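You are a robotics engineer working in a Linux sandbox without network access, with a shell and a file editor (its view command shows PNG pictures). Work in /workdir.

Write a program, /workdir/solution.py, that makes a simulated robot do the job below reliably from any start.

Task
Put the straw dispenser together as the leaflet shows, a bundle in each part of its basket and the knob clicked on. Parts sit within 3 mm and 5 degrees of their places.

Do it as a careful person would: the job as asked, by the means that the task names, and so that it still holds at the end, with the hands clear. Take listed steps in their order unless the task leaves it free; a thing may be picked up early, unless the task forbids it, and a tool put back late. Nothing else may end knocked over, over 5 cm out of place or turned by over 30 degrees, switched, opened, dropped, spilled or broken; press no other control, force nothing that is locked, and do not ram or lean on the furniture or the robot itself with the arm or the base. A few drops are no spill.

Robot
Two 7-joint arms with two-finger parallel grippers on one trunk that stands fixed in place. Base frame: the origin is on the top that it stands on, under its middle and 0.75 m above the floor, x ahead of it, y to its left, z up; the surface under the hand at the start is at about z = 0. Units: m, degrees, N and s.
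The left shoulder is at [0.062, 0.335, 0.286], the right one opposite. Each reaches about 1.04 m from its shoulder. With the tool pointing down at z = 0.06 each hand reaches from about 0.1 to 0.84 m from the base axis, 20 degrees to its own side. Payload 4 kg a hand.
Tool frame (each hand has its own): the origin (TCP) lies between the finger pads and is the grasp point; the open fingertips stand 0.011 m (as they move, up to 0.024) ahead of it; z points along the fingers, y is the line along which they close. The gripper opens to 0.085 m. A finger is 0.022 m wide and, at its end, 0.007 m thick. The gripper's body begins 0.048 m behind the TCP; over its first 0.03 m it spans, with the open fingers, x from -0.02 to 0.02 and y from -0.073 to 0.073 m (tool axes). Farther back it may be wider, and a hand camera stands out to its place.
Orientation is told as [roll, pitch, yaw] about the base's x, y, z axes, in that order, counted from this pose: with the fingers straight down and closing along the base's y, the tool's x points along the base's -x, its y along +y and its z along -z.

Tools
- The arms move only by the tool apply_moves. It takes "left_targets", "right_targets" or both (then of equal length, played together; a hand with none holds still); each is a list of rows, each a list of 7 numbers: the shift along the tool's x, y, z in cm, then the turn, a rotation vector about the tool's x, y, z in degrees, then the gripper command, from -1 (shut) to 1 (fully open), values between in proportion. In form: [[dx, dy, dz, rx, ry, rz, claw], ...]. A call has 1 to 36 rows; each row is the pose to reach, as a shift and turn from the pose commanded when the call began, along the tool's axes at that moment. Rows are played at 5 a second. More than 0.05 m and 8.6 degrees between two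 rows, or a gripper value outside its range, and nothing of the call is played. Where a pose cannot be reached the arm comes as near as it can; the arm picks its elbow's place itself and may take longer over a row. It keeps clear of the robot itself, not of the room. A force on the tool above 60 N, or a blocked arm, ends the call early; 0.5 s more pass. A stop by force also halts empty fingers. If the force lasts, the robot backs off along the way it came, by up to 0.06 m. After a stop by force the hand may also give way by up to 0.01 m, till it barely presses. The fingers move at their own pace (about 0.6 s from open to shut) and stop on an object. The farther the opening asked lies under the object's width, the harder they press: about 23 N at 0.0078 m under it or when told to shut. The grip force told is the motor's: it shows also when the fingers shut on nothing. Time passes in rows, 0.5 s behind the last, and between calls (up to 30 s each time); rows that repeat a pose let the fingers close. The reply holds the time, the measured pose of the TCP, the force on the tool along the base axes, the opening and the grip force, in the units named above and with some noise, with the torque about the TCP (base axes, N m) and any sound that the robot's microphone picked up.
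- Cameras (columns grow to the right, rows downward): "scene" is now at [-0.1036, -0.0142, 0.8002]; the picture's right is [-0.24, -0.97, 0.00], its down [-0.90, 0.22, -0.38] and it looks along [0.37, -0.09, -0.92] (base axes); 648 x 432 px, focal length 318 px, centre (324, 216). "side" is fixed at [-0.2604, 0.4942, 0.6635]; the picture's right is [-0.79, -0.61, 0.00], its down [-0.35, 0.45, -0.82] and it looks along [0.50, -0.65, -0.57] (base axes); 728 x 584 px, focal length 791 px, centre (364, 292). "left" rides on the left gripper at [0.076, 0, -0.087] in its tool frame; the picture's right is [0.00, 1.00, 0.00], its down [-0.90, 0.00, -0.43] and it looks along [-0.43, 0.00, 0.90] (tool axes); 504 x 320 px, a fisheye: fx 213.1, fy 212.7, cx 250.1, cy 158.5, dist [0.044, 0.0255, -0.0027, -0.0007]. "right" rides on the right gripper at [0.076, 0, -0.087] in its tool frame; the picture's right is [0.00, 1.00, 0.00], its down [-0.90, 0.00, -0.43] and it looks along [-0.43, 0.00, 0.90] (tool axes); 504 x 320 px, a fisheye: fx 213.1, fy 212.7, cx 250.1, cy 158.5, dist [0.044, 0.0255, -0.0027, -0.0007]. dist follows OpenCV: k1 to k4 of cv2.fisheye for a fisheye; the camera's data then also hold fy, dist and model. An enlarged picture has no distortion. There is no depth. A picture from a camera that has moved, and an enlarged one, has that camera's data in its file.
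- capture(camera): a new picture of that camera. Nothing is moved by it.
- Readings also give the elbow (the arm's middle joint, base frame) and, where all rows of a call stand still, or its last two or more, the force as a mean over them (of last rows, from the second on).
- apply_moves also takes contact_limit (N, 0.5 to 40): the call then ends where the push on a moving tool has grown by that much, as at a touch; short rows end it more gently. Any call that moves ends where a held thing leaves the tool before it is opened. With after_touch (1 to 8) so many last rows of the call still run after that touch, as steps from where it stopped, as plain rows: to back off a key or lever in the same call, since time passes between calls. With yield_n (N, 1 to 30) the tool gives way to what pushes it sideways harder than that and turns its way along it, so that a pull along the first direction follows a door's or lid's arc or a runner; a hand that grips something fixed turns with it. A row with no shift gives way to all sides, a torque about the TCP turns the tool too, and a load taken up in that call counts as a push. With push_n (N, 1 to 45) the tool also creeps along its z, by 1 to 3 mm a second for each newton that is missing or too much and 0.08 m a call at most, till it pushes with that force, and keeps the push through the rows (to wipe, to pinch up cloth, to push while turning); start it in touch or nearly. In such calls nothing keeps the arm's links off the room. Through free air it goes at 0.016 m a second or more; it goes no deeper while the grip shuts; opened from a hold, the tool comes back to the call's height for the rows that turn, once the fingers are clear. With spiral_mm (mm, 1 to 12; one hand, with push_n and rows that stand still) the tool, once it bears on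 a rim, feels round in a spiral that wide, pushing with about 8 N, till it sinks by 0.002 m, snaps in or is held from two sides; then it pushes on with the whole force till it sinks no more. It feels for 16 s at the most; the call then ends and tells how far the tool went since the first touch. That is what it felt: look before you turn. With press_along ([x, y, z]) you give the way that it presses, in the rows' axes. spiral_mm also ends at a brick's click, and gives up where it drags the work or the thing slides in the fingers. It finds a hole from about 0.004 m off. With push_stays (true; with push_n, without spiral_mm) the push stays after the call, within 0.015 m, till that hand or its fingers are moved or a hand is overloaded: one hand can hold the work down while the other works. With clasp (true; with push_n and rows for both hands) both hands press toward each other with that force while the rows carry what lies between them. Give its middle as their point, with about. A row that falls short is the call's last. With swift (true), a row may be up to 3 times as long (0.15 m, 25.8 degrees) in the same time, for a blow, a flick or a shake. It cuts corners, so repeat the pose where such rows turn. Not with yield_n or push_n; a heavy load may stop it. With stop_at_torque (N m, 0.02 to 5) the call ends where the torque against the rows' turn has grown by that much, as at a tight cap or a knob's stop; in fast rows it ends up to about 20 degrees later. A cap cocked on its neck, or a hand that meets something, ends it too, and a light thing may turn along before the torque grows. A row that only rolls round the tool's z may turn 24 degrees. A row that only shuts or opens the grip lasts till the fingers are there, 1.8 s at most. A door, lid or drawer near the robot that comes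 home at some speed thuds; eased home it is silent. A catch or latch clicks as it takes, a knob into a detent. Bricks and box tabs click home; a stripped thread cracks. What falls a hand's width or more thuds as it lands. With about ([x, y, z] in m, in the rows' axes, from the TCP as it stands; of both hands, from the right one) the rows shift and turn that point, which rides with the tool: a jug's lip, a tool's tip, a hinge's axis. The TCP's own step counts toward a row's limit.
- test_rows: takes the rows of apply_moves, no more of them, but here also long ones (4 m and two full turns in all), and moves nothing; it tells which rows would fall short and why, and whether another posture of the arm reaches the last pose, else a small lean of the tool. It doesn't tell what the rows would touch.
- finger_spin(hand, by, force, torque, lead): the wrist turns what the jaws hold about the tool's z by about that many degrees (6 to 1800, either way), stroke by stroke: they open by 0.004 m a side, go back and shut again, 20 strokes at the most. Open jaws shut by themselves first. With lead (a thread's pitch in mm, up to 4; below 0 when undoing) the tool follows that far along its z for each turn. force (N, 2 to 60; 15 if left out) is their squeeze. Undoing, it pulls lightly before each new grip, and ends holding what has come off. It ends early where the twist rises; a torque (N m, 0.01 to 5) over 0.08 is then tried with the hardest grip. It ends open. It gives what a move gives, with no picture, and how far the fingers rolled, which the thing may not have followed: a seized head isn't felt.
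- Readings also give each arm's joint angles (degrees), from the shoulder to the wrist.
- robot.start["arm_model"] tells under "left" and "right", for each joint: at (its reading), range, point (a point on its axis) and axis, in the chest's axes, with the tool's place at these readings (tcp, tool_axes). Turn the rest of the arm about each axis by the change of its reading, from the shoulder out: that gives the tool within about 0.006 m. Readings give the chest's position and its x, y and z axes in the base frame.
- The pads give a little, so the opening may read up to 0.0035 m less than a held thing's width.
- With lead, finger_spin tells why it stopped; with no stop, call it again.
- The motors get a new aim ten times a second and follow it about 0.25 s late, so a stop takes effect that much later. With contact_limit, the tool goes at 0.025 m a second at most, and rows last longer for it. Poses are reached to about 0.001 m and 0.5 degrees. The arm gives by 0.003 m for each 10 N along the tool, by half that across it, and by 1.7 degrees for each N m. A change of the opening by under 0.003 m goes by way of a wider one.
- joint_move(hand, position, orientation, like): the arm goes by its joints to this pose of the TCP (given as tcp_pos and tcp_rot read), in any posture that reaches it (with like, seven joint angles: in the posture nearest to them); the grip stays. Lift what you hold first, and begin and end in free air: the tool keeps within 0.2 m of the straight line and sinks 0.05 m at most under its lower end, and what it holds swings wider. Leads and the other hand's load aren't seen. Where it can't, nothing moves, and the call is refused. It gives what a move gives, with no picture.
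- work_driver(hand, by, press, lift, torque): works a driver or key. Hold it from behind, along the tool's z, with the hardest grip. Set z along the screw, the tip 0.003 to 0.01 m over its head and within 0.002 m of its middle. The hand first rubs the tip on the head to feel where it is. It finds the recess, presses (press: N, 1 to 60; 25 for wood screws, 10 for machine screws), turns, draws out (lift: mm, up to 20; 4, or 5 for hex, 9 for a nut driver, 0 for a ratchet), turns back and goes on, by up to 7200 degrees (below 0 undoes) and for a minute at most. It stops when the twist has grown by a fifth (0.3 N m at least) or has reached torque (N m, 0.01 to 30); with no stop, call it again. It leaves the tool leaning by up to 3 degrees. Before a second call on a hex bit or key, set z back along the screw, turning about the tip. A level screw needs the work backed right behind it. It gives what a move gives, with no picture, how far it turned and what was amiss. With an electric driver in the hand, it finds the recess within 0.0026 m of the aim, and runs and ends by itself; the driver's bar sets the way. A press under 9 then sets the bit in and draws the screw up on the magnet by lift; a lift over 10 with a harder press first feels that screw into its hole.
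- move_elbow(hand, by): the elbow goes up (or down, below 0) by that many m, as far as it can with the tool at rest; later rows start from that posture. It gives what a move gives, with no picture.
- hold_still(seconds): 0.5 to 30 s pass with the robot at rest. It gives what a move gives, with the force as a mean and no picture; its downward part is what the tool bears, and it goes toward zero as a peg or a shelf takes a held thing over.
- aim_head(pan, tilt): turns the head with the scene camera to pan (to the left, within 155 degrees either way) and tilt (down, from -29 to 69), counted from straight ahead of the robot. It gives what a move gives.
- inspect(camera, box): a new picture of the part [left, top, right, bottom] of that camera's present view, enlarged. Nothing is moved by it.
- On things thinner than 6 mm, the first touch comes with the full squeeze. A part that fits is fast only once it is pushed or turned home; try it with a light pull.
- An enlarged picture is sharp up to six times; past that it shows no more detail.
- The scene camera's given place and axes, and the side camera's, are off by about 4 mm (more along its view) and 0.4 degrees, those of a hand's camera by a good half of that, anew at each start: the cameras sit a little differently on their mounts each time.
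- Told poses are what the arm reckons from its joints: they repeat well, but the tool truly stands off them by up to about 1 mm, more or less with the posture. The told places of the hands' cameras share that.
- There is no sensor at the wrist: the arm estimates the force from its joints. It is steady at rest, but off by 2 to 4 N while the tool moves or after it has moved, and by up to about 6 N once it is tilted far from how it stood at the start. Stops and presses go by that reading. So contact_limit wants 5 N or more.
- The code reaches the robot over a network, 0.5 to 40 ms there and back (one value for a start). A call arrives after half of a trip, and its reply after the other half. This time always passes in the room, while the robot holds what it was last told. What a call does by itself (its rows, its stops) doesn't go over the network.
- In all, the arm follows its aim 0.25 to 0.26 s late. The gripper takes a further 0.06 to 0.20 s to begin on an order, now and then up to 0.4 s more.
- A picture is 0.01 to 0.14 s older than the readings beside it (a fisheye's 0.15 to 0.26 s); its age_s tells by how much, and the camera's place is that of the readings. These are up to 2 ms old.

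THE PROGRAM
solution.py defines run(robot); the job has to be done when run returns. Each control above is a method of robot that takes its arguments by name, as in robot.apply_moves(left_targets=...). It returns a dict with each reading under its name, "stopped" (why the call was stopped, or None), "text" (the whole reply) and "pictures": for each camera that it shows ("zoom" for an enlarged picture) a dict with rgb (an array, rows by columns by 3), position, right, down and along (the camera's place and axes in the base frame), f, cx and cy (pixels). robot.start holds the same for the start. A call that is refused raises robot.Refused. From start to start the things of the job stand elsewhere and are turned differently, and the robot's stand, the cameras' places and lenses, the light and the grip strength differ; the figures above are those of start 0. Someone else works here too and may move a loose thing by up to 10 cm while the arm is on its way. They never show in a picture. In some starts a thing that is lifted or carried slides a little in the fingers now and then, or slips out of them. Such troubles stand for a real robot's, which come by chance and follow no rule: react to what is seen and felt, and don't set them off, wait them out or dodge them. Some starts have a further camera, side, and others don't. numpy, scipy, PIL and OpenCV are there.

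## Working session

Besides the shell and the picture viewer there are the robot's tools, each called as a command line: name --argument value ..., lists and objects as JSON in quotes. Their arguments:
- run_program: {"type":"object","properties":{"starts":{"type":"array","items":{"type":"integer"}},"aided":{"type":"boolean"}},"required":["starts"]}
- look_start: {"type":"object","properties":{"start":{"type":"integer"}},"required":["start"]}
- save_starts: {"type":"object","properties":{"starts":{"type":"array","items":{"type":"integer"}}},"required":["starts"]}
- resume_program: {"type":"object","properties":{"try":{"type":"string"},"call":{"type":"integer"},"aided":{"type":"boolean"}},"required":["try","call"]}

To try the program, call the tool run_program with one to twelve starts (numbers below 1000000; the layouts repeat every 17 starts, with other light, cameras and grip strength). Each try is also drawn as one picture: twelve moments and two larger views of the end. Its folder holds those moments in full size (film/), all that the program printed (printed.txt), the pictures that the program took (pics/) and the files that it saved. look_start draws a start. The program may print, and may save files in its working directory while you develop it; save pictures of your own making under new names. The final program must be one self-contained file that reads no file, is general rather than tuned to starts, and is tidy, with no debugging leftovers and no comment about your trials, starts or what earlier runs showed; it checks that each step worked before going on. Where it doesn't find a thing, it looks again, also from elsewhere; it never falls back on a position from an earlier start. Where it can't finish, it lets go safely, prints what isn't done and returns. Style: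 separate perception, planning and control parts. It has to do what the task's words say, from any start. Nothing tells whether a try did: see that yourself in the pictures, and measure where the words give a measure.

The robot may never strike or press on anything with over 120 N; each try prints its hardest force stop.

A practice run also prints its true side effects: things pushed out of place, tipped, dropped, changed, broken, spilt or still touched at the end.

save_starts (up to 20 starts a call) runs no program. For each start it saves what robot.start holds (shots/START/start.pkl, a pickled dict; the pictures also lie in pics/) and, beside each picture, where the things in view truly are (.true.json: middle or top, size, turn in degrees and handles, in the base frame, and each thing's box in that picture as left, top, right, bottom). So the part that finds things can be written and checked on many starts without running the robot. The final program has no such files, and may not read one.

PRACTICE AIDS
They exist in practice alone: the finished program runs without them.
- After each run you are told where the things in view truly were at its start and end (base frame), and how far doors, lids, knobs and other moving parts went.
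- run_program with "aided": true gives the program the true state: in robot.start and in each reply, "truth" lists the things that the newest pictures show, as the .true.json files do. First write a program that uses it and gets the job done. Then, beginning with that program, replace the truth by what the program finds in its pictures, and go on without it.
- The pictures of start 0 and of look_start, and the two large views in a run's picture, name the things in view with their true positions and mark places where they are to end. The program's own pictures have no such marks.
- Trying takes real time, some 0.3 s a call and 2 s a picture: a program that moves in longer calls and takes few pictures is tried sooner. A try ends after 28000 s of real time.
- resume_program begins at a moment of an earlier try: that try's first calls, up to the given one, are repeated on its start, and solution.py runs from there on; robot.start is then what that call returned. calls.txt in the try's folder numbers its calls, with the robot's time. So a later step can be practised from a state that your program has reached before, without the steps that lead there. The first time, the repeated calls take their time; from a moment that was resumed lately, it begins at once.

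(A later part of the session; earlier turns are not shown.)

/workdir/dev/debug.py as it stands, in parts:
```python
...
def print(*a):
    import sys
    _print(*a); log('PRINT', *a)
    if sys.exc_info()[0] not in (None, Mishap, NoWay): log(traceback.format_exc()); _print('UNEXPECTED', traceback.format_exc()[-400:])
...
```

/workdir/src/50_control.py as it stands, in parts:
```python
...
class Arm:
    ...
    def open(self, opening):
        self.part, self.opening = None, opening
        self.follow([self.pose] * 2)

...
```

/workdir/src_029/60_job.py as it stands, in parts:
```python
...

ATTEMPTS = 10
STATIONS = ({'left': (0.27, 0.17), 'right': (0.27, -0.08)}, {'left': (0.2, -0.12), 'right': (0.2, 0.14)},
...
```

run_program --starts '[5103,5107,5112]' --aided true

```text
start 5103: the program ran to its end; ended at 523 s after 267 calls; force stops 0; side effects: none; picture: runs/034_start5103/film.png
truly, at the start (base frame, m): dispenser foot middle [0.36, -0.186, 0.011], turned 122.0 degrees; clear straw jar middle [0.285, 0.369, 0.059], turned 18.0 degrees; lift basket middle [0.159, 0.271, 0.076], turned 97.0 degrees; straw bundle middle [0.378, 0.261, 0.059], turned -90.0 degrees; straw bundle middle [0.378, 0.209, 0.059], turned -90.0 degrees; straw bundle middle [0.377, 0.157, 0.059], turned -90.0 degrees; domed lid middle [0.089, 0.051, 0.011], turned -93.0 degrees; lift knob middle [0.435, 0.052, 0.012], turned 98.0 degrees; straw dispenser leaflet middle [0.555, 0.021, 0.133], turned -90.0 degrees; straw board middle [0.329, 0.161, 0.02], turned -90.0 degrees; napkin box middle [0.631, 0.343, 0.03], turned -110.0 degrees; standing paper napkin middle [0.349, -0.34, 0.09], its own corners [[0.348, -0.308, 0.04], [0.353, -0.372, 0.04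], [0.355, -0.382, 0.138], [0.342, -0.298, 0.138]], 8% lying open; napkin box base middle [0.484, 0.404, 0.007], turned -104.0 degrees; salt shaker middle [0.57, -0.3, 0.044], turned -90.0 degrees; full napkin box middle [0.35, -0.34, 0.035], turned -82.0 degrees; boxed napkin stack middle [0.35, -0.34, 0.022]
truly, at the end (base frame, m): dispenser foot middle [0.36, -0.186, 0.011], turned 122.0 degrees; clear straw jar middle [0.285, 0.369, 0.059], turned 18.0 degrees; lift basket middle [0.159, 0.271, 0.076], turned 97.0 degrees; straw bundle middle [0.378, 0.261, 0.059], turned -90.0 degrees; straw bundle middle [0.378, 0.209, 0.059], turned -90.0 degrees; straw bundle middle [0.377, 0.157, 0.059], turned -90.0 degrees; domed lid middle [0.089, 0.051, 0.011], turned -93.0 degrees; lift knob middle [0.098, -0.272, 0.012], turned -126.0 degrees; straw board middle [0.329, 0.161, 0.02], turned -90.0 degrees; straw dispenser leaflet middle [0.557, 0.021, 0.133], turned -90.0 degrees; standing paper napkin middle [0.349, -0.34, 0.09], its own corners [[0.348, -0.308, 0.04], [0.353, -0.372, 0.04], [0.355, -0.382, 0.138], [0.342, -0.298, 0.138]], 8% lying open; open paper napkin middle [0.34, -0.58, 0.001], its own corners [[0.243, -0.468, 0.0], [0.228, -0.677, 0.0], [0.437, -0.692, 0.0], [0.452, -0.483, 0.0]], 100% lying open; spray bottle trigger middle [0.603, -0.694, 0.225], turned to -0.0 degrees (shut 0.0, open 20.0); full napkin box middle [0.35, -0.34, 0.035], turned -82.0 degrees
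truly, parts that move: spray bottle trigger turns from 0 (shut) to 20 (open) degrees: -0 at the start, -0 to -0 on the way, -0 at the end
the left hand finds no way to corner it
the left hand finds no way to corner it
the left hand finds no way to corner it
n survey
    views.append(self.cameras.wide(hand))
                 ~~~~~~~~~~~~~~~~~^^^^^^
  File "solution.py", line 1533, in wide
    return View(hand, self.enlarge(hand, low, high), self.mounts[hand])
                      ~~~~~~~~~~~~^^^^^^^^^^^^^^^^^
  File "solution.py", line 1511, in enlarge
    return self.robot.inspect(camera=camera, box=[int(c) for c in corners])['pictures']['zoom']
           ~~~~~~~~~~~~~~~~~~^^^^^^^^^^^^^^^^^^^^^^^^^^^^^^^^^^^^^^^^^^^^^^
  File "solution.py", line 2063, in call
    if STATE['time'] > CAP + self.start['time']: raise RuntimeError('debug cap')
                                                 ^^^^^^^^^^^^^^^^^^^^^^^^^^^^^^^
RuntimeError: debug cap

start 5107: the program ran to its end; ended at 521 s after 257 calls; force stops 0; side effects: none; picture: runs/034_start5107/film.png
truly, at the start (base frame, m): dispenser foot middle [0.29, -0.215, 0.011], turned -160.0 degrees; clear straw jar middle [0.301, 0.287, 0.063], turned -7.0 degrees; lift basket middle [0.291, -0.093, 0.076], turned 0.0 degrees; straw bundle middle [0.307, 0.22, 0.059], turned -95.0 degrees; straw bundle middle [0.302, 0.168, 0.059], turned -95.0 degrees; straw bundle middle [0.298, 0.117, 0.059], turned -95.0 degrees; domed lid middle [0.214, 0.196, 0.019], turned 7.0 degrees; lift knob middle [0.365, 0.197, 0.012], turned 90.0 degrees; salt shaker middle [0.52, -0.35, 0.044], turned -90.0 degrees; napkin box middle [0.591, 0.293, 0.03], turned -115.0 degrees; straw dispenser leaflet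 middle [0.502, -0.024, 0.133], turned -90.0 degrees; pepper shaker middle [0.53, -0.42, 0.044], turned -90.0 degrees; standing paper napkin middle [0.299, -0.39, 0.09], its own corners [[0.298, -0.358, 0.04], [0.303, -0.422, 0.04], [0.305, -0.432, 0.138], [0.292, -0.348, 0.138]], 8% lying open; full napkin box middle [0.3, -0.39, 0.035], turned -82.0 degrees; napkin box base middle [0.45, 0.366, 0.007], turned -108.0 degrees; boxed napkin stack middle [0.3, -0.39, 0.022]
truly, at the end (base frame, m): dispenser foot middle [0.29, -0.215, 0.011], turned -160.0 degrees; clear straw jar middle [0.301, 0.287, 0.063], turned -7.0 degrees; lift basket middle [0.291, -0.093, 0.076], turned 0.0 degrees; straw bundle middle [0.307, 0.22, 0.059], turned -95.0 degrees; straw bundle middle [0.302, 0.168, 0.059], turned -95.0 degrees; straw bundle middle [0.298, 0.117, 0.059], turned -95.0 degrees; domed lid middle [0.214, 0.196, 0.019], turned 7.0 degrees; lift knob middle [0.098, 0.277, 0.012], turned -69.0 degrees; straw board middle [0.25, 0.125, 0.02], turned -95.0 degrees; napkin box base middle [0.45, 0.366, 0.007], turned -108.0 degrees; standing paper napkin middle [0.299, -0.39, 0.09], its own corners [[0.298, -0.358, 0.04], [0.303, -0.422, 0.04], [0.305, -0.432, 0.138], [0.292, -0.348, 0.138]], 8% lying open; napkin wrapper middle [0.238, 0.588, 0.019]; spray bottle trigger middle [0.552, -0.745, 0.225], turned to -0.0 degrees (shut 0.0, open 20.0); napkin stack middle [0.235, 0.596, 0.017]; open paper napkin middle [0.29, -0.63, 0.001], its own corners [[0.193, -0.518, 0.0], [0.178, -0.727, 0.0], [0.387, -0.742, 0.0], [0.402, -0.533, 0.0]], 100% lying open; full napkin box middle [0.3, -0.39, 0.035], turned -82.0 degrees
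truly, parts that move: spray bottle trigger turns from 0 (shut) to 20 (open) degrees: -0 at the start, -0 to -0 on the way, -0 at the end
the left hand finds no way to corner it
.py", line 1664, in rise
    arm.open(max(arm.opening, min(arm.width + 0.015, 0.085)))
    ~~~~~~~~^^^^^^^^^^^^^^^^^^^^^^^^^^^^^^^^^^^^^^^^^^^^^^^^^
  File "solution.py", line 1461, in open
    self.follow([self.pose] * 2)
    ~~~~~~~~~~~^^^^^^^^^^^^^^^^^
  File "solution.py", line 1424, in follow
    reply = self.call(self.robot.apply_moves, **{f'{self.hand}_targets': self.rows(chunk)}, **guard)
  File "solution.py", line 1409, in call
    reply = method(**arguments)
  File "solution.py", line 2063, in call
    if STATE['time'] > CAP + self.start['time']: raise RuntimeError('debug cap')
                                                 ^^^^^^^^^^^^^^^^^^^^^^^^^^^^^^^
RuntimeError: debug cap

start 5112: the program ran to its end; ended at 522 s after 277 calls; force stops 0; side effects: none; picture: runs/034_start5112/film.png
truly, at the start (base frame, m): dispenser foot middle [0.207, -0.071, 0.011], turned 176.0 degrees; clear straw jar middle [0.334, -0.091, 0.059], turned -25.0 degrees; lift basket middle [0.071, 0.086, 0.076], turned -128.0 degrees; straw bundle middle [0.376, 0.262, 0.059], turned -93.0 degrees; straw bundle middle [0.374, 0.21, 0.059], turned -93.0 degrees; straw bundle middle [0.371, 0.158, 0.059], turned -93.0 degrees; domed lid middle [0.373, 0.042, 0.019], turned 6.0 degrees; lift knob middle [0.205, 0.058, 0.013], turned 26.0 degrees; straw dispenser leaflet middle [0.541, 0.033, 0.133], turned -88.0 degrees; standing paper napkin middle [0.349, -0.34, 0.09], its own corners [[0.348, -0.308, 0.04], [0.353, -0.372, 0.04], [0.355, -0.382, 0.138], [0.342, -0.298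, 0.138]], 8% lying open; salt shaker middle [0.57, -0.3, 0.044], turned -90.0 degrees; full napkin box middle [0.35, -0.34, 0.035], turned -82.0 degrees; napkin box base middle [0.489, 0.404, 0.007], turned -98.0 degrees; boxed napkin stack middle [0.35, -0.34, 0.022]; full napkin box base middle [0.35, -0.34, 0.007], turned -82.0 degrees; straw board middle [0.324, 0.164, 0.02], turned -93.0 degrees
truly, at the end (base frame, m): dispenser foot middle [0.207, -0.071, 0.011], turned 176.0 degrees; clear straw jar middle [0.334, -0.091, 0.059], turned -25.0 degrees; lift basket middle [0.071, 0.086, 0.076], turned -128.0 degrees; straw bundle middle [0.376, 0.262, 0.059], turned -93.0 degrees; straw bundle middle [0.374, 0.21, 0.059], turned -93.0 degrees; straw bundle middle [0.371, 0.158, 0.059], turned -93.0 degrees; domed lid middle [0.373, 0.042, 0.019], turned 6.0 degrees; lift knob middle [0.113, 0.282, 0.012], turned 120.0 degrees; standing paper napkin middle [0.349, -0.34, 0.09], its own corners [[0.348, -0.308, 0.04], [0.353, -0.372, 0.04], [0.355, -0.382, 0.138], [0.342, -0.298, 0.138]], 8% lying open; straw dispenser leaflet middle [0.541, 0.033, 0.133], turned -88.0 degrees; full napkin box middle [0.35, -0.34, 0.035], turned -82.0 degrees; napkin wrapper middle [0.288, 0.638, 0.019]; napkin stack middle [0.285, 0.646, 0.017]; boxed napkin stack middle [0.35, -0.34, 0.022]; straw board middle [0.324, 0.164, 0.02], turned -93.0 degrees; full napkin box base middle [0.35, -0.34, 0.007], turned -82.0 degrees
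truly, parts that move: spray bottle trigger turns from 0 (shut) to 20 (open) degrees: -0 at the start, -0 to -0 on the way, -0 at the end
ine 2126, in cruise
    return _cruise(arm, route)
  File "solution.py", line 1438, in cruise
    self.follow((route + 2 * route[-1:])[first:last + 2 * (last == len(route))])
    ~~~~~~~~~~~^^^^^^^^^^^^^^^^^^^^^^^^^^^^^^^^^^^^^^^^^^^^^^^^^^^^^^^^^^^^^^^^^
  File "solution.py", line 1424, in follow
    reply = self.call(self.robot.apply_moves, **{f'{self.hand}_targets': self.rows(chunk)}, **guard)
  File "solution.py", line 1409, in call
    reply = method(**arguments)
  File "solution.py", line 2063, in call
    if STATE['time'] > CAP + self.start['time']: raise RuntimeError('debug cap')
                                                 ^^^^^^^^^^^^^^^^^^^^^^^^^^^^^^^
RuntimeError: debug cap
```

```bash
cd /workdir; for d in runs/034*; do echo == $d; grep -E "TARGET|PRINT|plan |grip |survey knob|pin knob|test |touch|FORCE|REFUSED" $d/log.txt | grep -v Traceback | cut -c1-175; done
```

```text
== runs/034_start5103
  67  41  36  127 survey knob [433.8 50.6 9.9] tilt 86.8 (err [-1.2 -1.4 -2.1] tilt 90) 0.35
 104  48  37  153 pin knob [432.5 51.6 10.9] tilt 90.4 (err [-2.5 -0.4 -1.1] tilt 90) 0.62 2
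 110  54  38  161 pin knob [433.0 51.5 10.3] tilt 91.6 (err [-2.0 -0.5 -1.7] tilt 90) 0.61 4
 118  57  38  168 plan knob left staged tilt 2 twist 47 slant 90 cost 0.68 to [240.0 -150.0 35.6]
 141  71  39  190 grip knob 23.0
 143  73  39  195 TARGET [123.7 -292.0 12.0] left 7
 213 112  68  320 survey knob [124.7 -289.2 10.5] tilt 10.4 (err [-0.3 0.8 -1.5] tilt 90) 0.42
 258 122  69  357 pin knob [124.8 -289.4 11.9] tilt 89.3 (err [-0.2 0.6 -0.1] tilt 90) 0.62 2
 266 129  70  368 pin knob [125.1 -289.7 11.5] tilt 90.2 (err [0.1 0.3 -0.5] tilt 90) 0.63 4
 266 130  73  375 plan knob left staged tilt 45 twist -39 slant 90 cost 0.07 to [240.0 -150.0 35.6]
 296 144  74  404 grip knob 23.0
 308 151  74  427     apply l [240.1 -150.4 35.8] F [-0.7, 0.9, -0.7] w 23.0 q [63, 46, -10, 92, 11, 42, -48] stopped in row 10 (left hand): touch; the commanded pose now lies
 316 159  75  439 pin knob [238.0 -150.2 11.5] tilt 90.4 (err [0.0 -0.2 -0.5] tilt 90) 0.76 2
 320 165  76  446 pin knob [238.2 -150.3 11.6] tilt 90.4 (err [0.2 -0.3 -0.4] tilt 90) 0.70 4
 320 166  77  449 plan knob left staged tilt 0 twist -40 slant 90 cost 0.00 to [240.0 -150.0 29.6]
 342 179  77  470 grip knob 23.0
 344 181  77  475 TARGET [128.0 341.8 12.0] left 0
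 344 181  77  475 PRINT the left hand finds no way to corner it
 344 181  78  475 TARGET [126.0 305.0 12.0] left 0
 344 181  78  475 PRINT the left hand finds no way to corner it
 344 181  78  477 TARGET [128.5 -304.0 12.0] left 9
 410 219 105  594 survey knob [124.3 -307.3 9.2] tilt 86.6 (err [-1.7 0.7 -2.8] tilt 86) 0.43
 450 229 106  635 pin knob [125.6 -307.6 10.3] tilt 84.0 (err [-0.4 0.4 -1.7] tilt 86) 0.59 2
 456 233 107  645 pin knob [125.9 -307.8 11.5] tilt 86.0 (err [-0.1 0.2 -0.5] tilt 86) 0.59 3
 456 234 110  652 plan knob left staged tilt 30 twist -76 slant 90 cost 2.06 to [240.0 -150.0 35.6]
 485 247 110  680 grip knob 23.0
 486 249 111  685 TARGET [102.8 -278.3 12.0] left 0
 486 249 111  685 PRINT the left hand finds no way to corner it
 486 249 111  686 TARGET [99.0 -271.4 12.0] left 7
== runs/034_start5107
  73  43 180  271 survey knob [366.3 197.5 8.1] tilt 9.1 (err [1.3 0.5 -3.9] tilt 90) 0.27
 108  49 181  306 pin knob [363.3 196.8 11.0] tilt 89.5 (err [-1.7 -0.2 -1.0] tilt 90) 0.61 2
 114  55 182  315 pin knob [363.9 197.1 11.0] tilt 90.7 (err [-1.1 0.1 -1.0] tilt 90) 0.63 4
 114  56 184  321 plan knob right staged tilt 16 twist -131 slant 75 cost 0.03 to [120.0 210.0 32.0]
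 141  70 185  344 grip knob 23.6
 158  78 186  372     apply r [119.6 210.5 32.0] F [1.7, 0.7, 0.8] w 23.6 q [81, 49, -6, 86, 7, 45, -60] stopped in row 9 (right hand): touch; the commanded pose now lies on t
 216 114 298  548 survey knob [120.1 207.3 11.2] tilt 14.1 (err [0.1 1.3 -0.8] tilt 90) 0.44
 251 120 299  579 pin knob [118.7 205.8 12.1] tilt 90.4 (err [-1.3 -0.2 0.1] tilt 90) 0.62 2
 257 126 300  589 pin knob [118.8 206.0 12.2] tilt 90.4 (err [-1.2 -0.0 0.2] tilt 90) 0.65 4
 266 129 301  600 plan knob left staged tilt 30 twist -1 slant 90 cost 0.06 to [150.0 -210.0 32.6]
 291 142 301  630 grip knob 23.2
 293 144 301  635 TARGET [133.2 -337.2 12.0] left 0
 293 144 301  635 PRINT the left hand finds no way to corner it
 293 144 302  636 TARGET [138.1 -320.2 12.0] left 9
 369 184 421  861 survey knob [138.1 -320.8 8.7] tilt 84.2 (err [-0.9 0.2 -3.3] tilt 90) 0.43
 413 192 422  898 pin knob [139.2 -320.2 12.0] tilt 91.7 (err [0.2 0.8 -0.0] tilt 90) 0.55 2
 419 196 423  905 pin knob [139.0 -320.3 12.2] tilt 90.0 (err [0.0 0.7 0.2] tilt 90) 0.58 3
 419 197 426  912 plan knob left staged tilt 30 twist -70 slant 90 cost 5.23 to [150.0 -210.0 32.6]
 449 211 427  939 grip knob 23.6
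 462 218 427  963     apply l [179.0 -151.2 32.8] F [-0.3, 2.5, 0.2] w 23.6 q [74, 45, -3, 96, 4, 40, 11] stopped in row 10 (left hand): touch; the commanded pose now lies on 
 470 226 428  973 pin knob [180.1 -152.9 13.0] tilt 90.2 (err [0.1 0.1 1.0] tilt 90) 0.64 2
 475 232 429  982 pin knob [180.3 -152.9 12.3] tilt 90.2 (err [0.3 0.1 0.3] tilt 90) 0.66 4
 475 233 430  984 plan knob left staged tilt 0 twist 13 slant 90 cost 0.00 to [150.0 -210.0 29.6]
 497 246 430 1005 grip knob 23.2
 499 248 431 1011 TARGET [98.1 277.7 12.0] left 2
== runs/034_start5112
  70  42  37  141 survey knob [205.7 58.3 10.4] tilt 45.3 (err [0.7 0.3 -2.6] tilt 120) 0.41
 104  48  38  165 pin knob [205.9 58.7 10.3] tilt 120.4 (err [0.9 0.7 -2.7] tilt 120) 0.70 2
 110  54  39  172 pin knob [205.5 58.7 12.1] tilt 120.6 (err [0.5 0.7 -0.9] tilt 120) 0.69 4
 110  55  44  181 plan knob right staged tilt 16 twist 115 slant 105 cost 0.00 to [219.4 -210.0 29.6]
 138  68  44  204 grip knob 24.0
 196 105  72  308 survey knob [176.8 178.4 10.1] tilt 21.8 (err [0.8 -0.6 -1.9] tilt 90) 0.45
 230 112  73  336 pin knob [177.9 179.8 11.5] tilt 91.4 (err [1.9 0.8 -0.5] tilt 90) 0.66 2
 236 118  74  345 pin knob [177.3 179.6 11.1] tilt 90.7 (err [1.3 0.6 -0.9] tilt 90) 0.65 4
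 236 119  75  346 plan knob right staged tilt 1 twist -12 slant 90 cost 0.00 to [180.0 180.0 29.6]
 256 130  75  364 grip knob 23.1
 258 132  76  369 TARGET [99.4 -273.4 12.0] right 2
 326 171 102  493 survey knob [102.0 -277.4 7.7] tilt 89.9 (err [4.0 -0.4 -4.3] tilt 90) 0.44
 370 181 103  531 pin knob [99.0 -277.3 10.5] tilt 88.6 (err [1.0 -0.3 -1.5] tilt 90) 0.61 2
 377 188 104  541 pin knob [99.1 -277.7 10.1] tilt 91.0 (err [1.1 -0.7 -1.9] tilt 90) 0.59 4
 377 189 108  548 plan knob left staged tilt 45 twist -42 slant 90 cost 0.55 to [150.0 -180.0 35.6]
 405 201 108  575 grip knob 23.1
 416 208 109  596     apply l [150.2 -181.2 37.2] F [1.5, 0.4, 0.6] w 23.1 q [74, 47, -10, 90, 12, 44, -60] stopped in row 10 (left hand): touch; the commanded pose now lies o
 424 216 109  608 pin knob [149.3 -180.4 10.3] tilt 90.9 (err [-0.7 -0.4 -1.7] tilt 90) 0.71 2
 426 220 109  612    test left hand would fall short: row 2, 3 (row 2: the arm would meet the other arm; short by 0.02 m and 6.0 degrees; no clear posture reaches the last pos
 426 221 110  613    test left hand would fall short: row 3, 4 (row 3: the arm would meet the other arm; short by 0.013 m and 4.0 degrees; no clear posture reaches the last po
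 426 222 110  613    test left hand would fall short: row 2, 3 (row 2: the arm would meet the other arm; short by 0.037 m and 10.0 degrees; no clear posture reaches the last p
 432 226 111  622 pin knob [149.7 -180.4 10.5] tilt 90.7 (err [-0.3 -0.4 -1.5] tilt 90) 0.66 4
 432 227 111  625 plan knob left staged tilt 1 twist -50 slant 90 cost 0.00 to [150.0 -180.0 29.6]
 455 239 112  653 grip knob 23.1
 457 241 112  658 TARGET [112.1 283.8 12.0] left 2
```

```bash
cd /workdir && sed -n '640,794p' runs/029_start5112/calls.txt | awk '{printf "%s %s %s; ", $1, $2, substr($4,1,4)}'; ls runs/029_start5112/pics/*.png | tail -45 | xargs -n1 basename | tr '\n' ' '; cat mont.py | head -20
```

```text
640 1033.4 insp; 641 1033.5 insp; 642 1033.5 insp; 643 1035.6 appl; 644 1038.1 appl; 645 1038.2 insp; 646 1040.3 appl; 647 1042.9 appl; 648 1042.9 insp; 649 1045.0 appl; 650 1047.6 appl; 651 1047.6 insp; 652 1051.1 join; 653 1054.0 appl; 654 1057.2 appl; 655 1057.2 insp; 656 1059.3 appl; 657 1061.9 appl; 658 1061.9 insp; 659 1064.0 appl; 660 1066.6 appl; 661 1066.6 insp; 662 1071.0 test; 663 1074.0 appl; 664 1077.3 appl; 665 1079.4 move; 666 1079.4 insp; 667 1079.6 test; 668 1081.5 appl; 669 1081.5 insp; 670 1082.1 test; 671 1084.0 appl; 672 1084.0 insp; 673 1084.3 test; 674 1084.5 test; 675 1086.7 appl; 676 1088.3 appl; 677 1089.0 appl; 678 1092.0 appl; 679 1095.1 appl; 680 1098.0 appl; 681 1101.2 appl; 682 1104.8 appl; 683 1109.5 join; 684 1110.5 hold; 685 1110.5 capt; 686 1110.6 insp; 687 1110.6 insp; 688 1110.7 insp; 689 1110.7 insp; 690 1113.9 appl; 691 1117.2 appl; 692 1117.2 insp; 693 1119.4 appl; 694 1121.6 move; 695 1124.1 appl; 696 1124.2 insp; 697 1126.3 appl; 698 1128.8 appl; 699 1128.9 insp; 700 1129.8 appl; 701 1134.0 join; 702 1136.5 appl; 703 1138.8 appl; 704 1141.7 appl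; 705 1141.8 insp; 706 1143.9 appl; 707 1145.9 move; 708 1148.5 appl; 709 1148.5 insp; 710 1150.6 appl; 711 1153.2 appl; 712 1155.1 move; 713 1155.1 insp; 714 1160.4 appl; 715 1165.8 join; 716 1165.9 test; 717 1168.8 appl; 718 1168.8 insp; 719 1168.9 test; 720 1170.8 appl; 721 1170.9 insp; 722 1171.5 test; 723 1173.5 appl; 724 1173.5 insp; 725 1173.6 test; 726 1176.5 appl; 727 1176.5 insp; 728 1181.4 appl; 729 1182.9 join; 730 1183.0 test; 731 1183.1 test; 732 1186.0 appl; 733 1188.9 appl; 734 1189.0 insp; 735 1192.0 appl; 736 1195.6 appl; 737 1200.1 appl; 738 1202.0 appl; 739 1203.0 appl; 740 1203.9 appl; 741 1204.8 appl; 742 1204.8 insp; 743 1205.9 appl; 744 1209.2 appl; 745 1210.1 appl; 746 1211.0 appl; 747 1212.0 appl; 748 1213.5 appl; 749 1215.2 appl; 750 1216.5 appl; 751 1218.6 appl; 752 1219.8 appl; 753 1223.1 appl; 754 1225.9 appl; 755 1229.2 appl; 756 1232.7 join; 757 1233.7 hold; 758 1233.7 capt; 759 1233.7 insp; 760 1233.8 insp; 761 1233.8 insp; 762 1233.8 insp; 763 1236.3 appl; 764 1239.0 appl; 765 1239.0 insp; 766 1241.2 appl; 767 1243.7 appl; 768 1243.7 insp; 769 1245.8 appl; 770 1248.4 appl; 771 1248.4 insp; 772 1250.4 join; 773 1253.7 appl; 774 1253.8 insp; 775 1255.9 appl; 776 1258.4 appl; 777 1258.5 insp; 778 1260.6 appl; 779 1263.1 appl; 780 1263.2 insp; 781 1267.2 test; 782 1269.8 appl; 783 1269.8 insp; 784 1269.9 test; 785 1272.0 appl; 786 1272.0 insp; 787 1272.8 test; 788 1275.1 appl; 789 1275.2 insp; 790 1275.2 test; 791 1277.5 appl; 792 1277.6 insp; 793 1280.9 appl; 794 1283.2 join; 688_zoom.png 689_zoom.png 690_zoom.png 691_zoom.png 694_zoom.png 697_zoom.png 700_zoom.png 704_zoom.png 707_zoom.png 710_zoom.png 715_zoom.png 718_zoom.png 721_zoom.png 735_scene.png 736_zoom.png 737_zoom.png 738_zoom.png 739_zoom.png 742_zoom.png 746_zoom.png 749_zoom.png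 755_zoom.png 759_zoom.png 763_zoom.png 768_zoom.png 772_zoom.png 775_zoom.png 778_zoom.png 785_zoom.png 793_zoom.png 810_scene.png 811_zoom.png 812_zoom.png 813_zoom.png 814_zoom.png 817_zoom.png 820_zoom.png 823_zoom.png 826_zoom.png 829_zoom.png 832_zoom.png 835_zoom.png 838_zoom.png 841_zoom.png 844_zoom.png import sys
from PIL import Image
def mont(files,out,cols=2,scale=1.0):
    ims=[Image.open(f).convert('RGB') if isinstance(f,str) else Image.fromarray(f) for f in files]
    ims=[i.resize((int(i.width*scale),int(i.height*scale)),Image.LANCZOS) if scale!=1 else i for i in ims]
    w=max(i.width for i in ims);h=max(i.height for i in ims)
    rows=(len(ims)+cols-1)//cols
    M=Image.new('RGB',(w*cols,h*rows))
    for k,i in enumerate(ims): M.paste(i,((k%cols)*w,(k//cols)*h))
    M.save(out)
if __name__=='__main__':
    mont(sys.argv[4:],sys.argv[1],int(sys.argv[2]),float(sys.argv[3]))
```

```bash
cd /workdir/runs/029_start5112/pics && python3 /workdir/mont.py /workdir/tmp/a.png 5 0.55 768_zoom.png 772_zoom.png 775_zoom.png 778_zoom.png 785_zoom.png 793_zoom.png 835_zoom.png 838_zoom.png 841_zoom.png 844_zoom.png; python3 - <<'E'
import json,numpy as np
for n in (768,772,775,778,785,793,835,838,841,844):
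    d=json.load(open(f'{n}_zoom.json')); print(n,{k:np.round(d[k],3).tolist() for k in d if k in('position','along')})
E
```

```text
768 {'position': [0.439, 0.356, 0.302], 'along': [-0.219, 0.375, -0.901]}
772 {'position': [0.366, 0.286, 0.278], 'along': [-0.211, 0.374, -0.903]}
775 {'position': [0.414, 0.214, 0.277], 'along': [-0.213, 0.375, -0.902]}
778 {'position': [0.452, 0.48, 0.302], 'along': [-0.43, 0.004, -0.903]}
785 {'position': [0.207, -0.071, 0.278], 'along': [0.338, -0.271, -0.901]}
793 {'position': [0.469, 0.311, 0.184], 'along': [-0.21, 0.287, -0.934]}
835 {'position': [0.346, -0.347, 0.277], 'along': [-0.072, -0.426, -0.902]}
838 {'position': [0.453, -0.347, 0.276], 'along': [-0.079, -0.425, -0.902]}
841 {'position': [0.26, -0.36, 0.277], 'along': [0.076, -0.417, -0.906]}
844 {'position': [0.443, -0.349, 0.277], 'along': [-0.072, -0.424, -0.903]}
```

View /workdir/tmp/a.png

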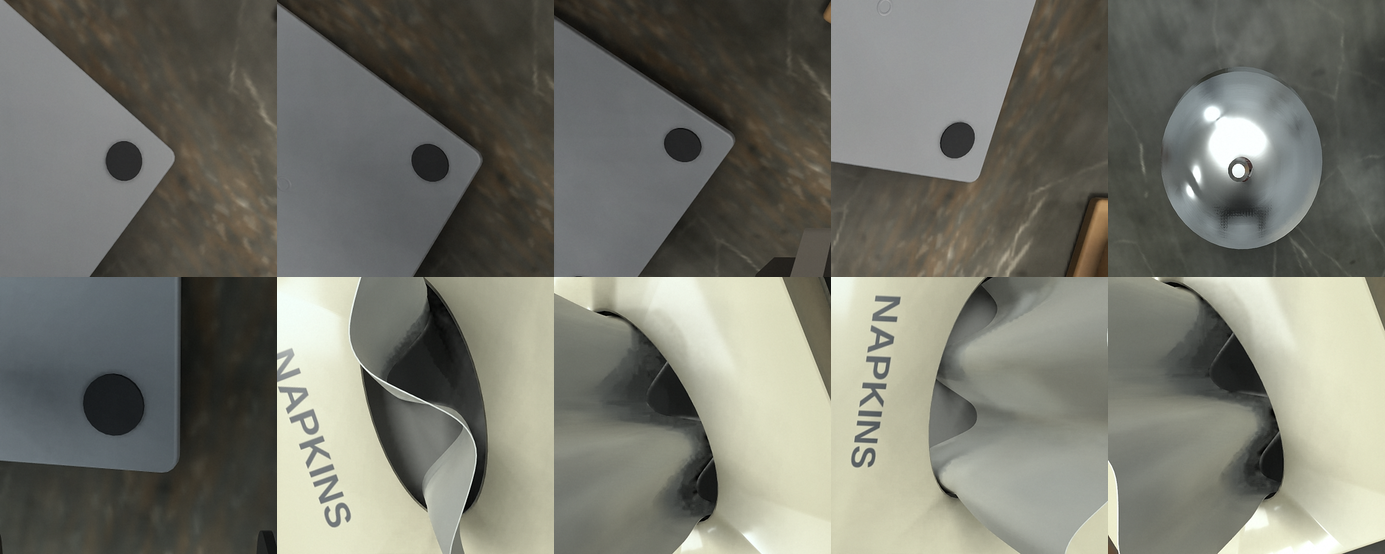

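```bash
cd /workdir/runs/029_start5125 && grep -n "hold_still\|joint_move" calls.txt | awk '{printf "%s %s %s; ", $1, $2, substr($4,1,4)}'; echo; python3 - <<'E'
import json,glob,numpy as np
F=sorted(glob.glob('pics/*_zoom.json'))
sc=[int(f[5:8]) for f in sorted(glob.glob('pics/*_scene.png'))]; print(sc)
for f in F:
    n=int(f[5:8])
    if sc[-2]-45<n<sc[-1]+60:
        d=json.load(open(f)); print(n,np.round(d['position'],2).tolist(),end='; ')
E
```

```text
2:2 6.0 join; 4:4 10.1 join; 6:6 12.3 hold; 27:27 44.4 join; 44:44 106.5 join; 88:88 157.9 join; 178:178 288.8 join; 219:219 357.1 join; 288:288 466.4 join; 289:289 467.4 hold; 304:304 484.7 join; 344:344 560.9 join; 345:345 561.9 hold; 362:362 586.0 join; 423:423 681.3 join; 468:468 748.2 join; 
[0, 9, 328, 387]
285 [0.33, -0.2, 0.39]; 286 [0.33, -0.2, 0.39]; 298 [0.27, -0.19, 0.28]; 303 [0.24, 0.27, 0.28]; 306 [0.31, 0.19, 0.28]; 314 [0.31, 0.25, 0.18]; 329 [-0.1, 0.0, 0.8]; 330 [-0.1, 0.0, 0.8]; 331 [-0.1, 0.0, 0.8]; 332 [-0.1, 0.0, 0.8]; 335 [0.3, 0.24, 0.42]; 338 [0.33, 0.12, 0.42]; 341 [0.21, 0.12, 0.42]; 345 [0.32, -0.14, 0.42]; 349 [0.32, -0.02, 0.42]; 352 [0.21, -0.04, 0.42]; 356 [0.24, 0.27, 0.28]; 360 [0.17, 0.2, 0.28]; 366 [0.27, -0.19, 0.28]; 374 [0.31, 0.29, 0.18]; 388 [-0.1, 0.0, 0.8]; 389 [-0.1, 0.0, 0.8]; 390 [-0.1, 0.0, 0.8]; 391 [-0.1, 0.0, 0.8]; 395 [0.12, -0.13, 0.42]; 398 [0.22, -0.19, 0.42]; 401 [0.27, -0.09, 0.42]; 408 [0.27, 0.11, 0.42]; 412 [0.22, 0.21, 0.42]; 416 [0.12, 0.15, 0.42]; 419 [0.3, 0.19, 0.28]; 422 [0.22, 0.12, 0.28]; 426 [0.27, -0.19, 0.3]; 435 [0.22, 0.21, 0.18]; 443 [0.23, 0.21, 0.18]; 
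```

```bash
cd /workdir/runs/029_start5125/pics && python3 /workdir/mont.py /workdir/tmp/a.png 5 0.55 303_zoom.png 306_zoom.png 314_zoom.png 356_zoom.png 360_zoom.png 374_zoom.png 419_zoom.png 422_zoom.png 435_zoom.png 443_zoom.png
```

```text
(no output)
```

View /workdir/tmp/a.png

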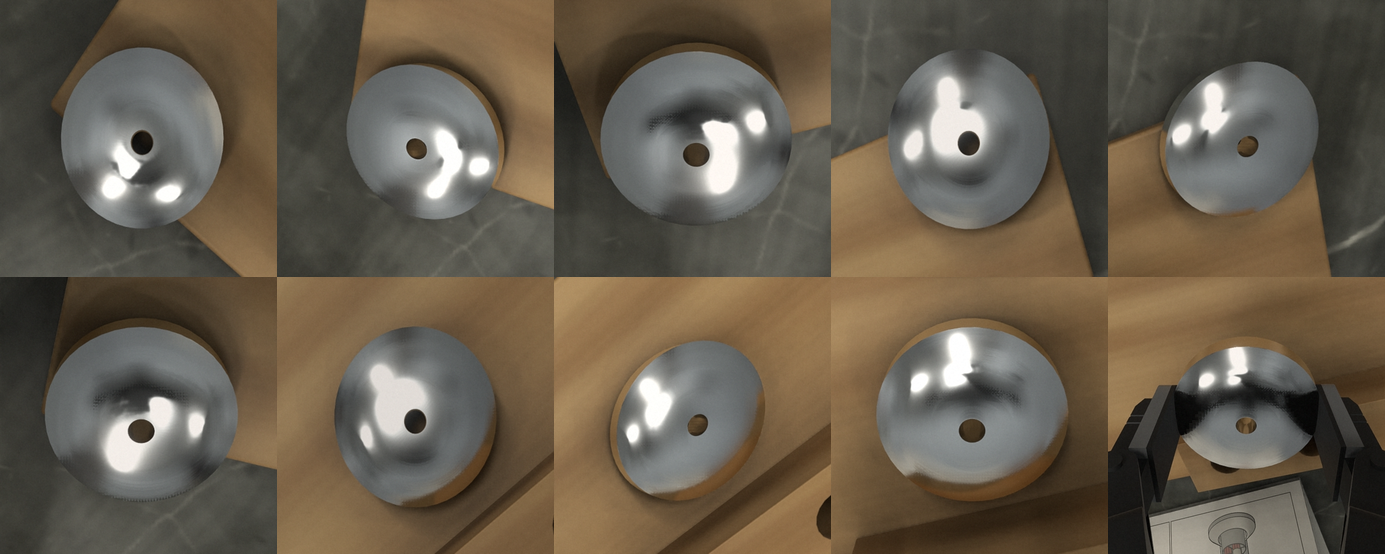

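```bash
cd /workdir && sed -i 's/^ATTEMPTS = 10/ATTEMPTS = 12/' src/60_job.py && python3 dev/unused.py; awk 'length>120 {print FILENAME": "FNR}' src/*.py; ./build.sh; diff keep/solution_029.py solution.py; python3 -c "print([(n,n%17) for n in (6800,6802,6804,6806,6807,6810,6812,6813,6814,6816)])"
```

```text
2035 solution.py
1001a1002,1005
> def alike(a, b, distance, angle):
>     return np.linalg.norm(a.point - b.point) <= distance and turn_between(a, b) <= angle
> 
> 
1021a1026
> SHOULDER_POST = Shape([(0, 0, 0), (51, 0, 0), (51, 340, 0), (0, 340, 0)])
1024c1029
<               *(box([0.05, y, 0.17], [0.055, 0.055, 0.17]) for y in (0.335, -0.335))]
---
>               *(partial(SHOULDER_POST.distance, upright(Reach(hand).shoulder * [1, 1, 0])) for hand in HANDS)]
1171c1176,1177
<         Those from which the camera would see a bundle end-on count as worse."""
---
>         Those from which the camera would see a bundle end-on count as worse. The knob, which is
>         as long as it is wide, may also be fetched out of a corner by its ends."""
1173a1180,1182
>         for side, depth in product((1, -1) if part.shape is KNOB else (), (0, 3 * MM, 6 * MM)):
>             axes = turn([90 * side, 0, 0])
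>             yield 1.2 - 40 * depth, np.inf, Pose(KNOB.height / 2 * UP + (depth - ahead) * axes[:, 2], axes)
1361c1370
<     """The arm cannot get to where it is wanted. It has not moved."""
---
>     """The arm cannot get to where it is wanted."""
1374a1384
>         self.dead_ends = []     # goals of which it fell short
1417,1419c1427,1430
<             astray = np.linalg.norm(self.pose.point - chunk[-1].point) > 0.006 or turn_between(self.pose, chunk[-1]) > 3
<             if reply['stopped'] or astray:
<                 raise Mishap(f'the {self.hand} arm did not get where it should ({reply["stopped"] or "out of reach"})')
---
>             if reply['stopped']:
>                 raise Mishap(f'the {self.hand} arm was stopped ({reply["stopped"]})')
>             if not alike(self.pose, chunk[-1], 0.006, 3):
>                 raise NoWay(f'the {self.hand} arm fell short of its goal')
1426c1437,1441
<             self.follow((route + 2 * route[-1:])[first:last + 2 * (last == len(route))])
---
>             try:
>                 self.follow((route + 2 * route[-1:])[first:last + 2 * (last == len(route))])
>             except NoWay:
>                 self.dead_ends.append(route[-1])
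>                 raise
1456a1472,1473
>         if any(alike(leg[-1], end, 0.04, 30) for leg in legs for end in self.dead_ends):
>             return False
1533c1550
< ATTEMPTS = 10
---
> ATTEMPTS = 12
[(6800, 0), (6802, 2), (6804, 4), (6806, 6), (6807, 7), (6810, 10), (6812, 12), (6813, 13), (6814, 14), (6816, 16)]
```

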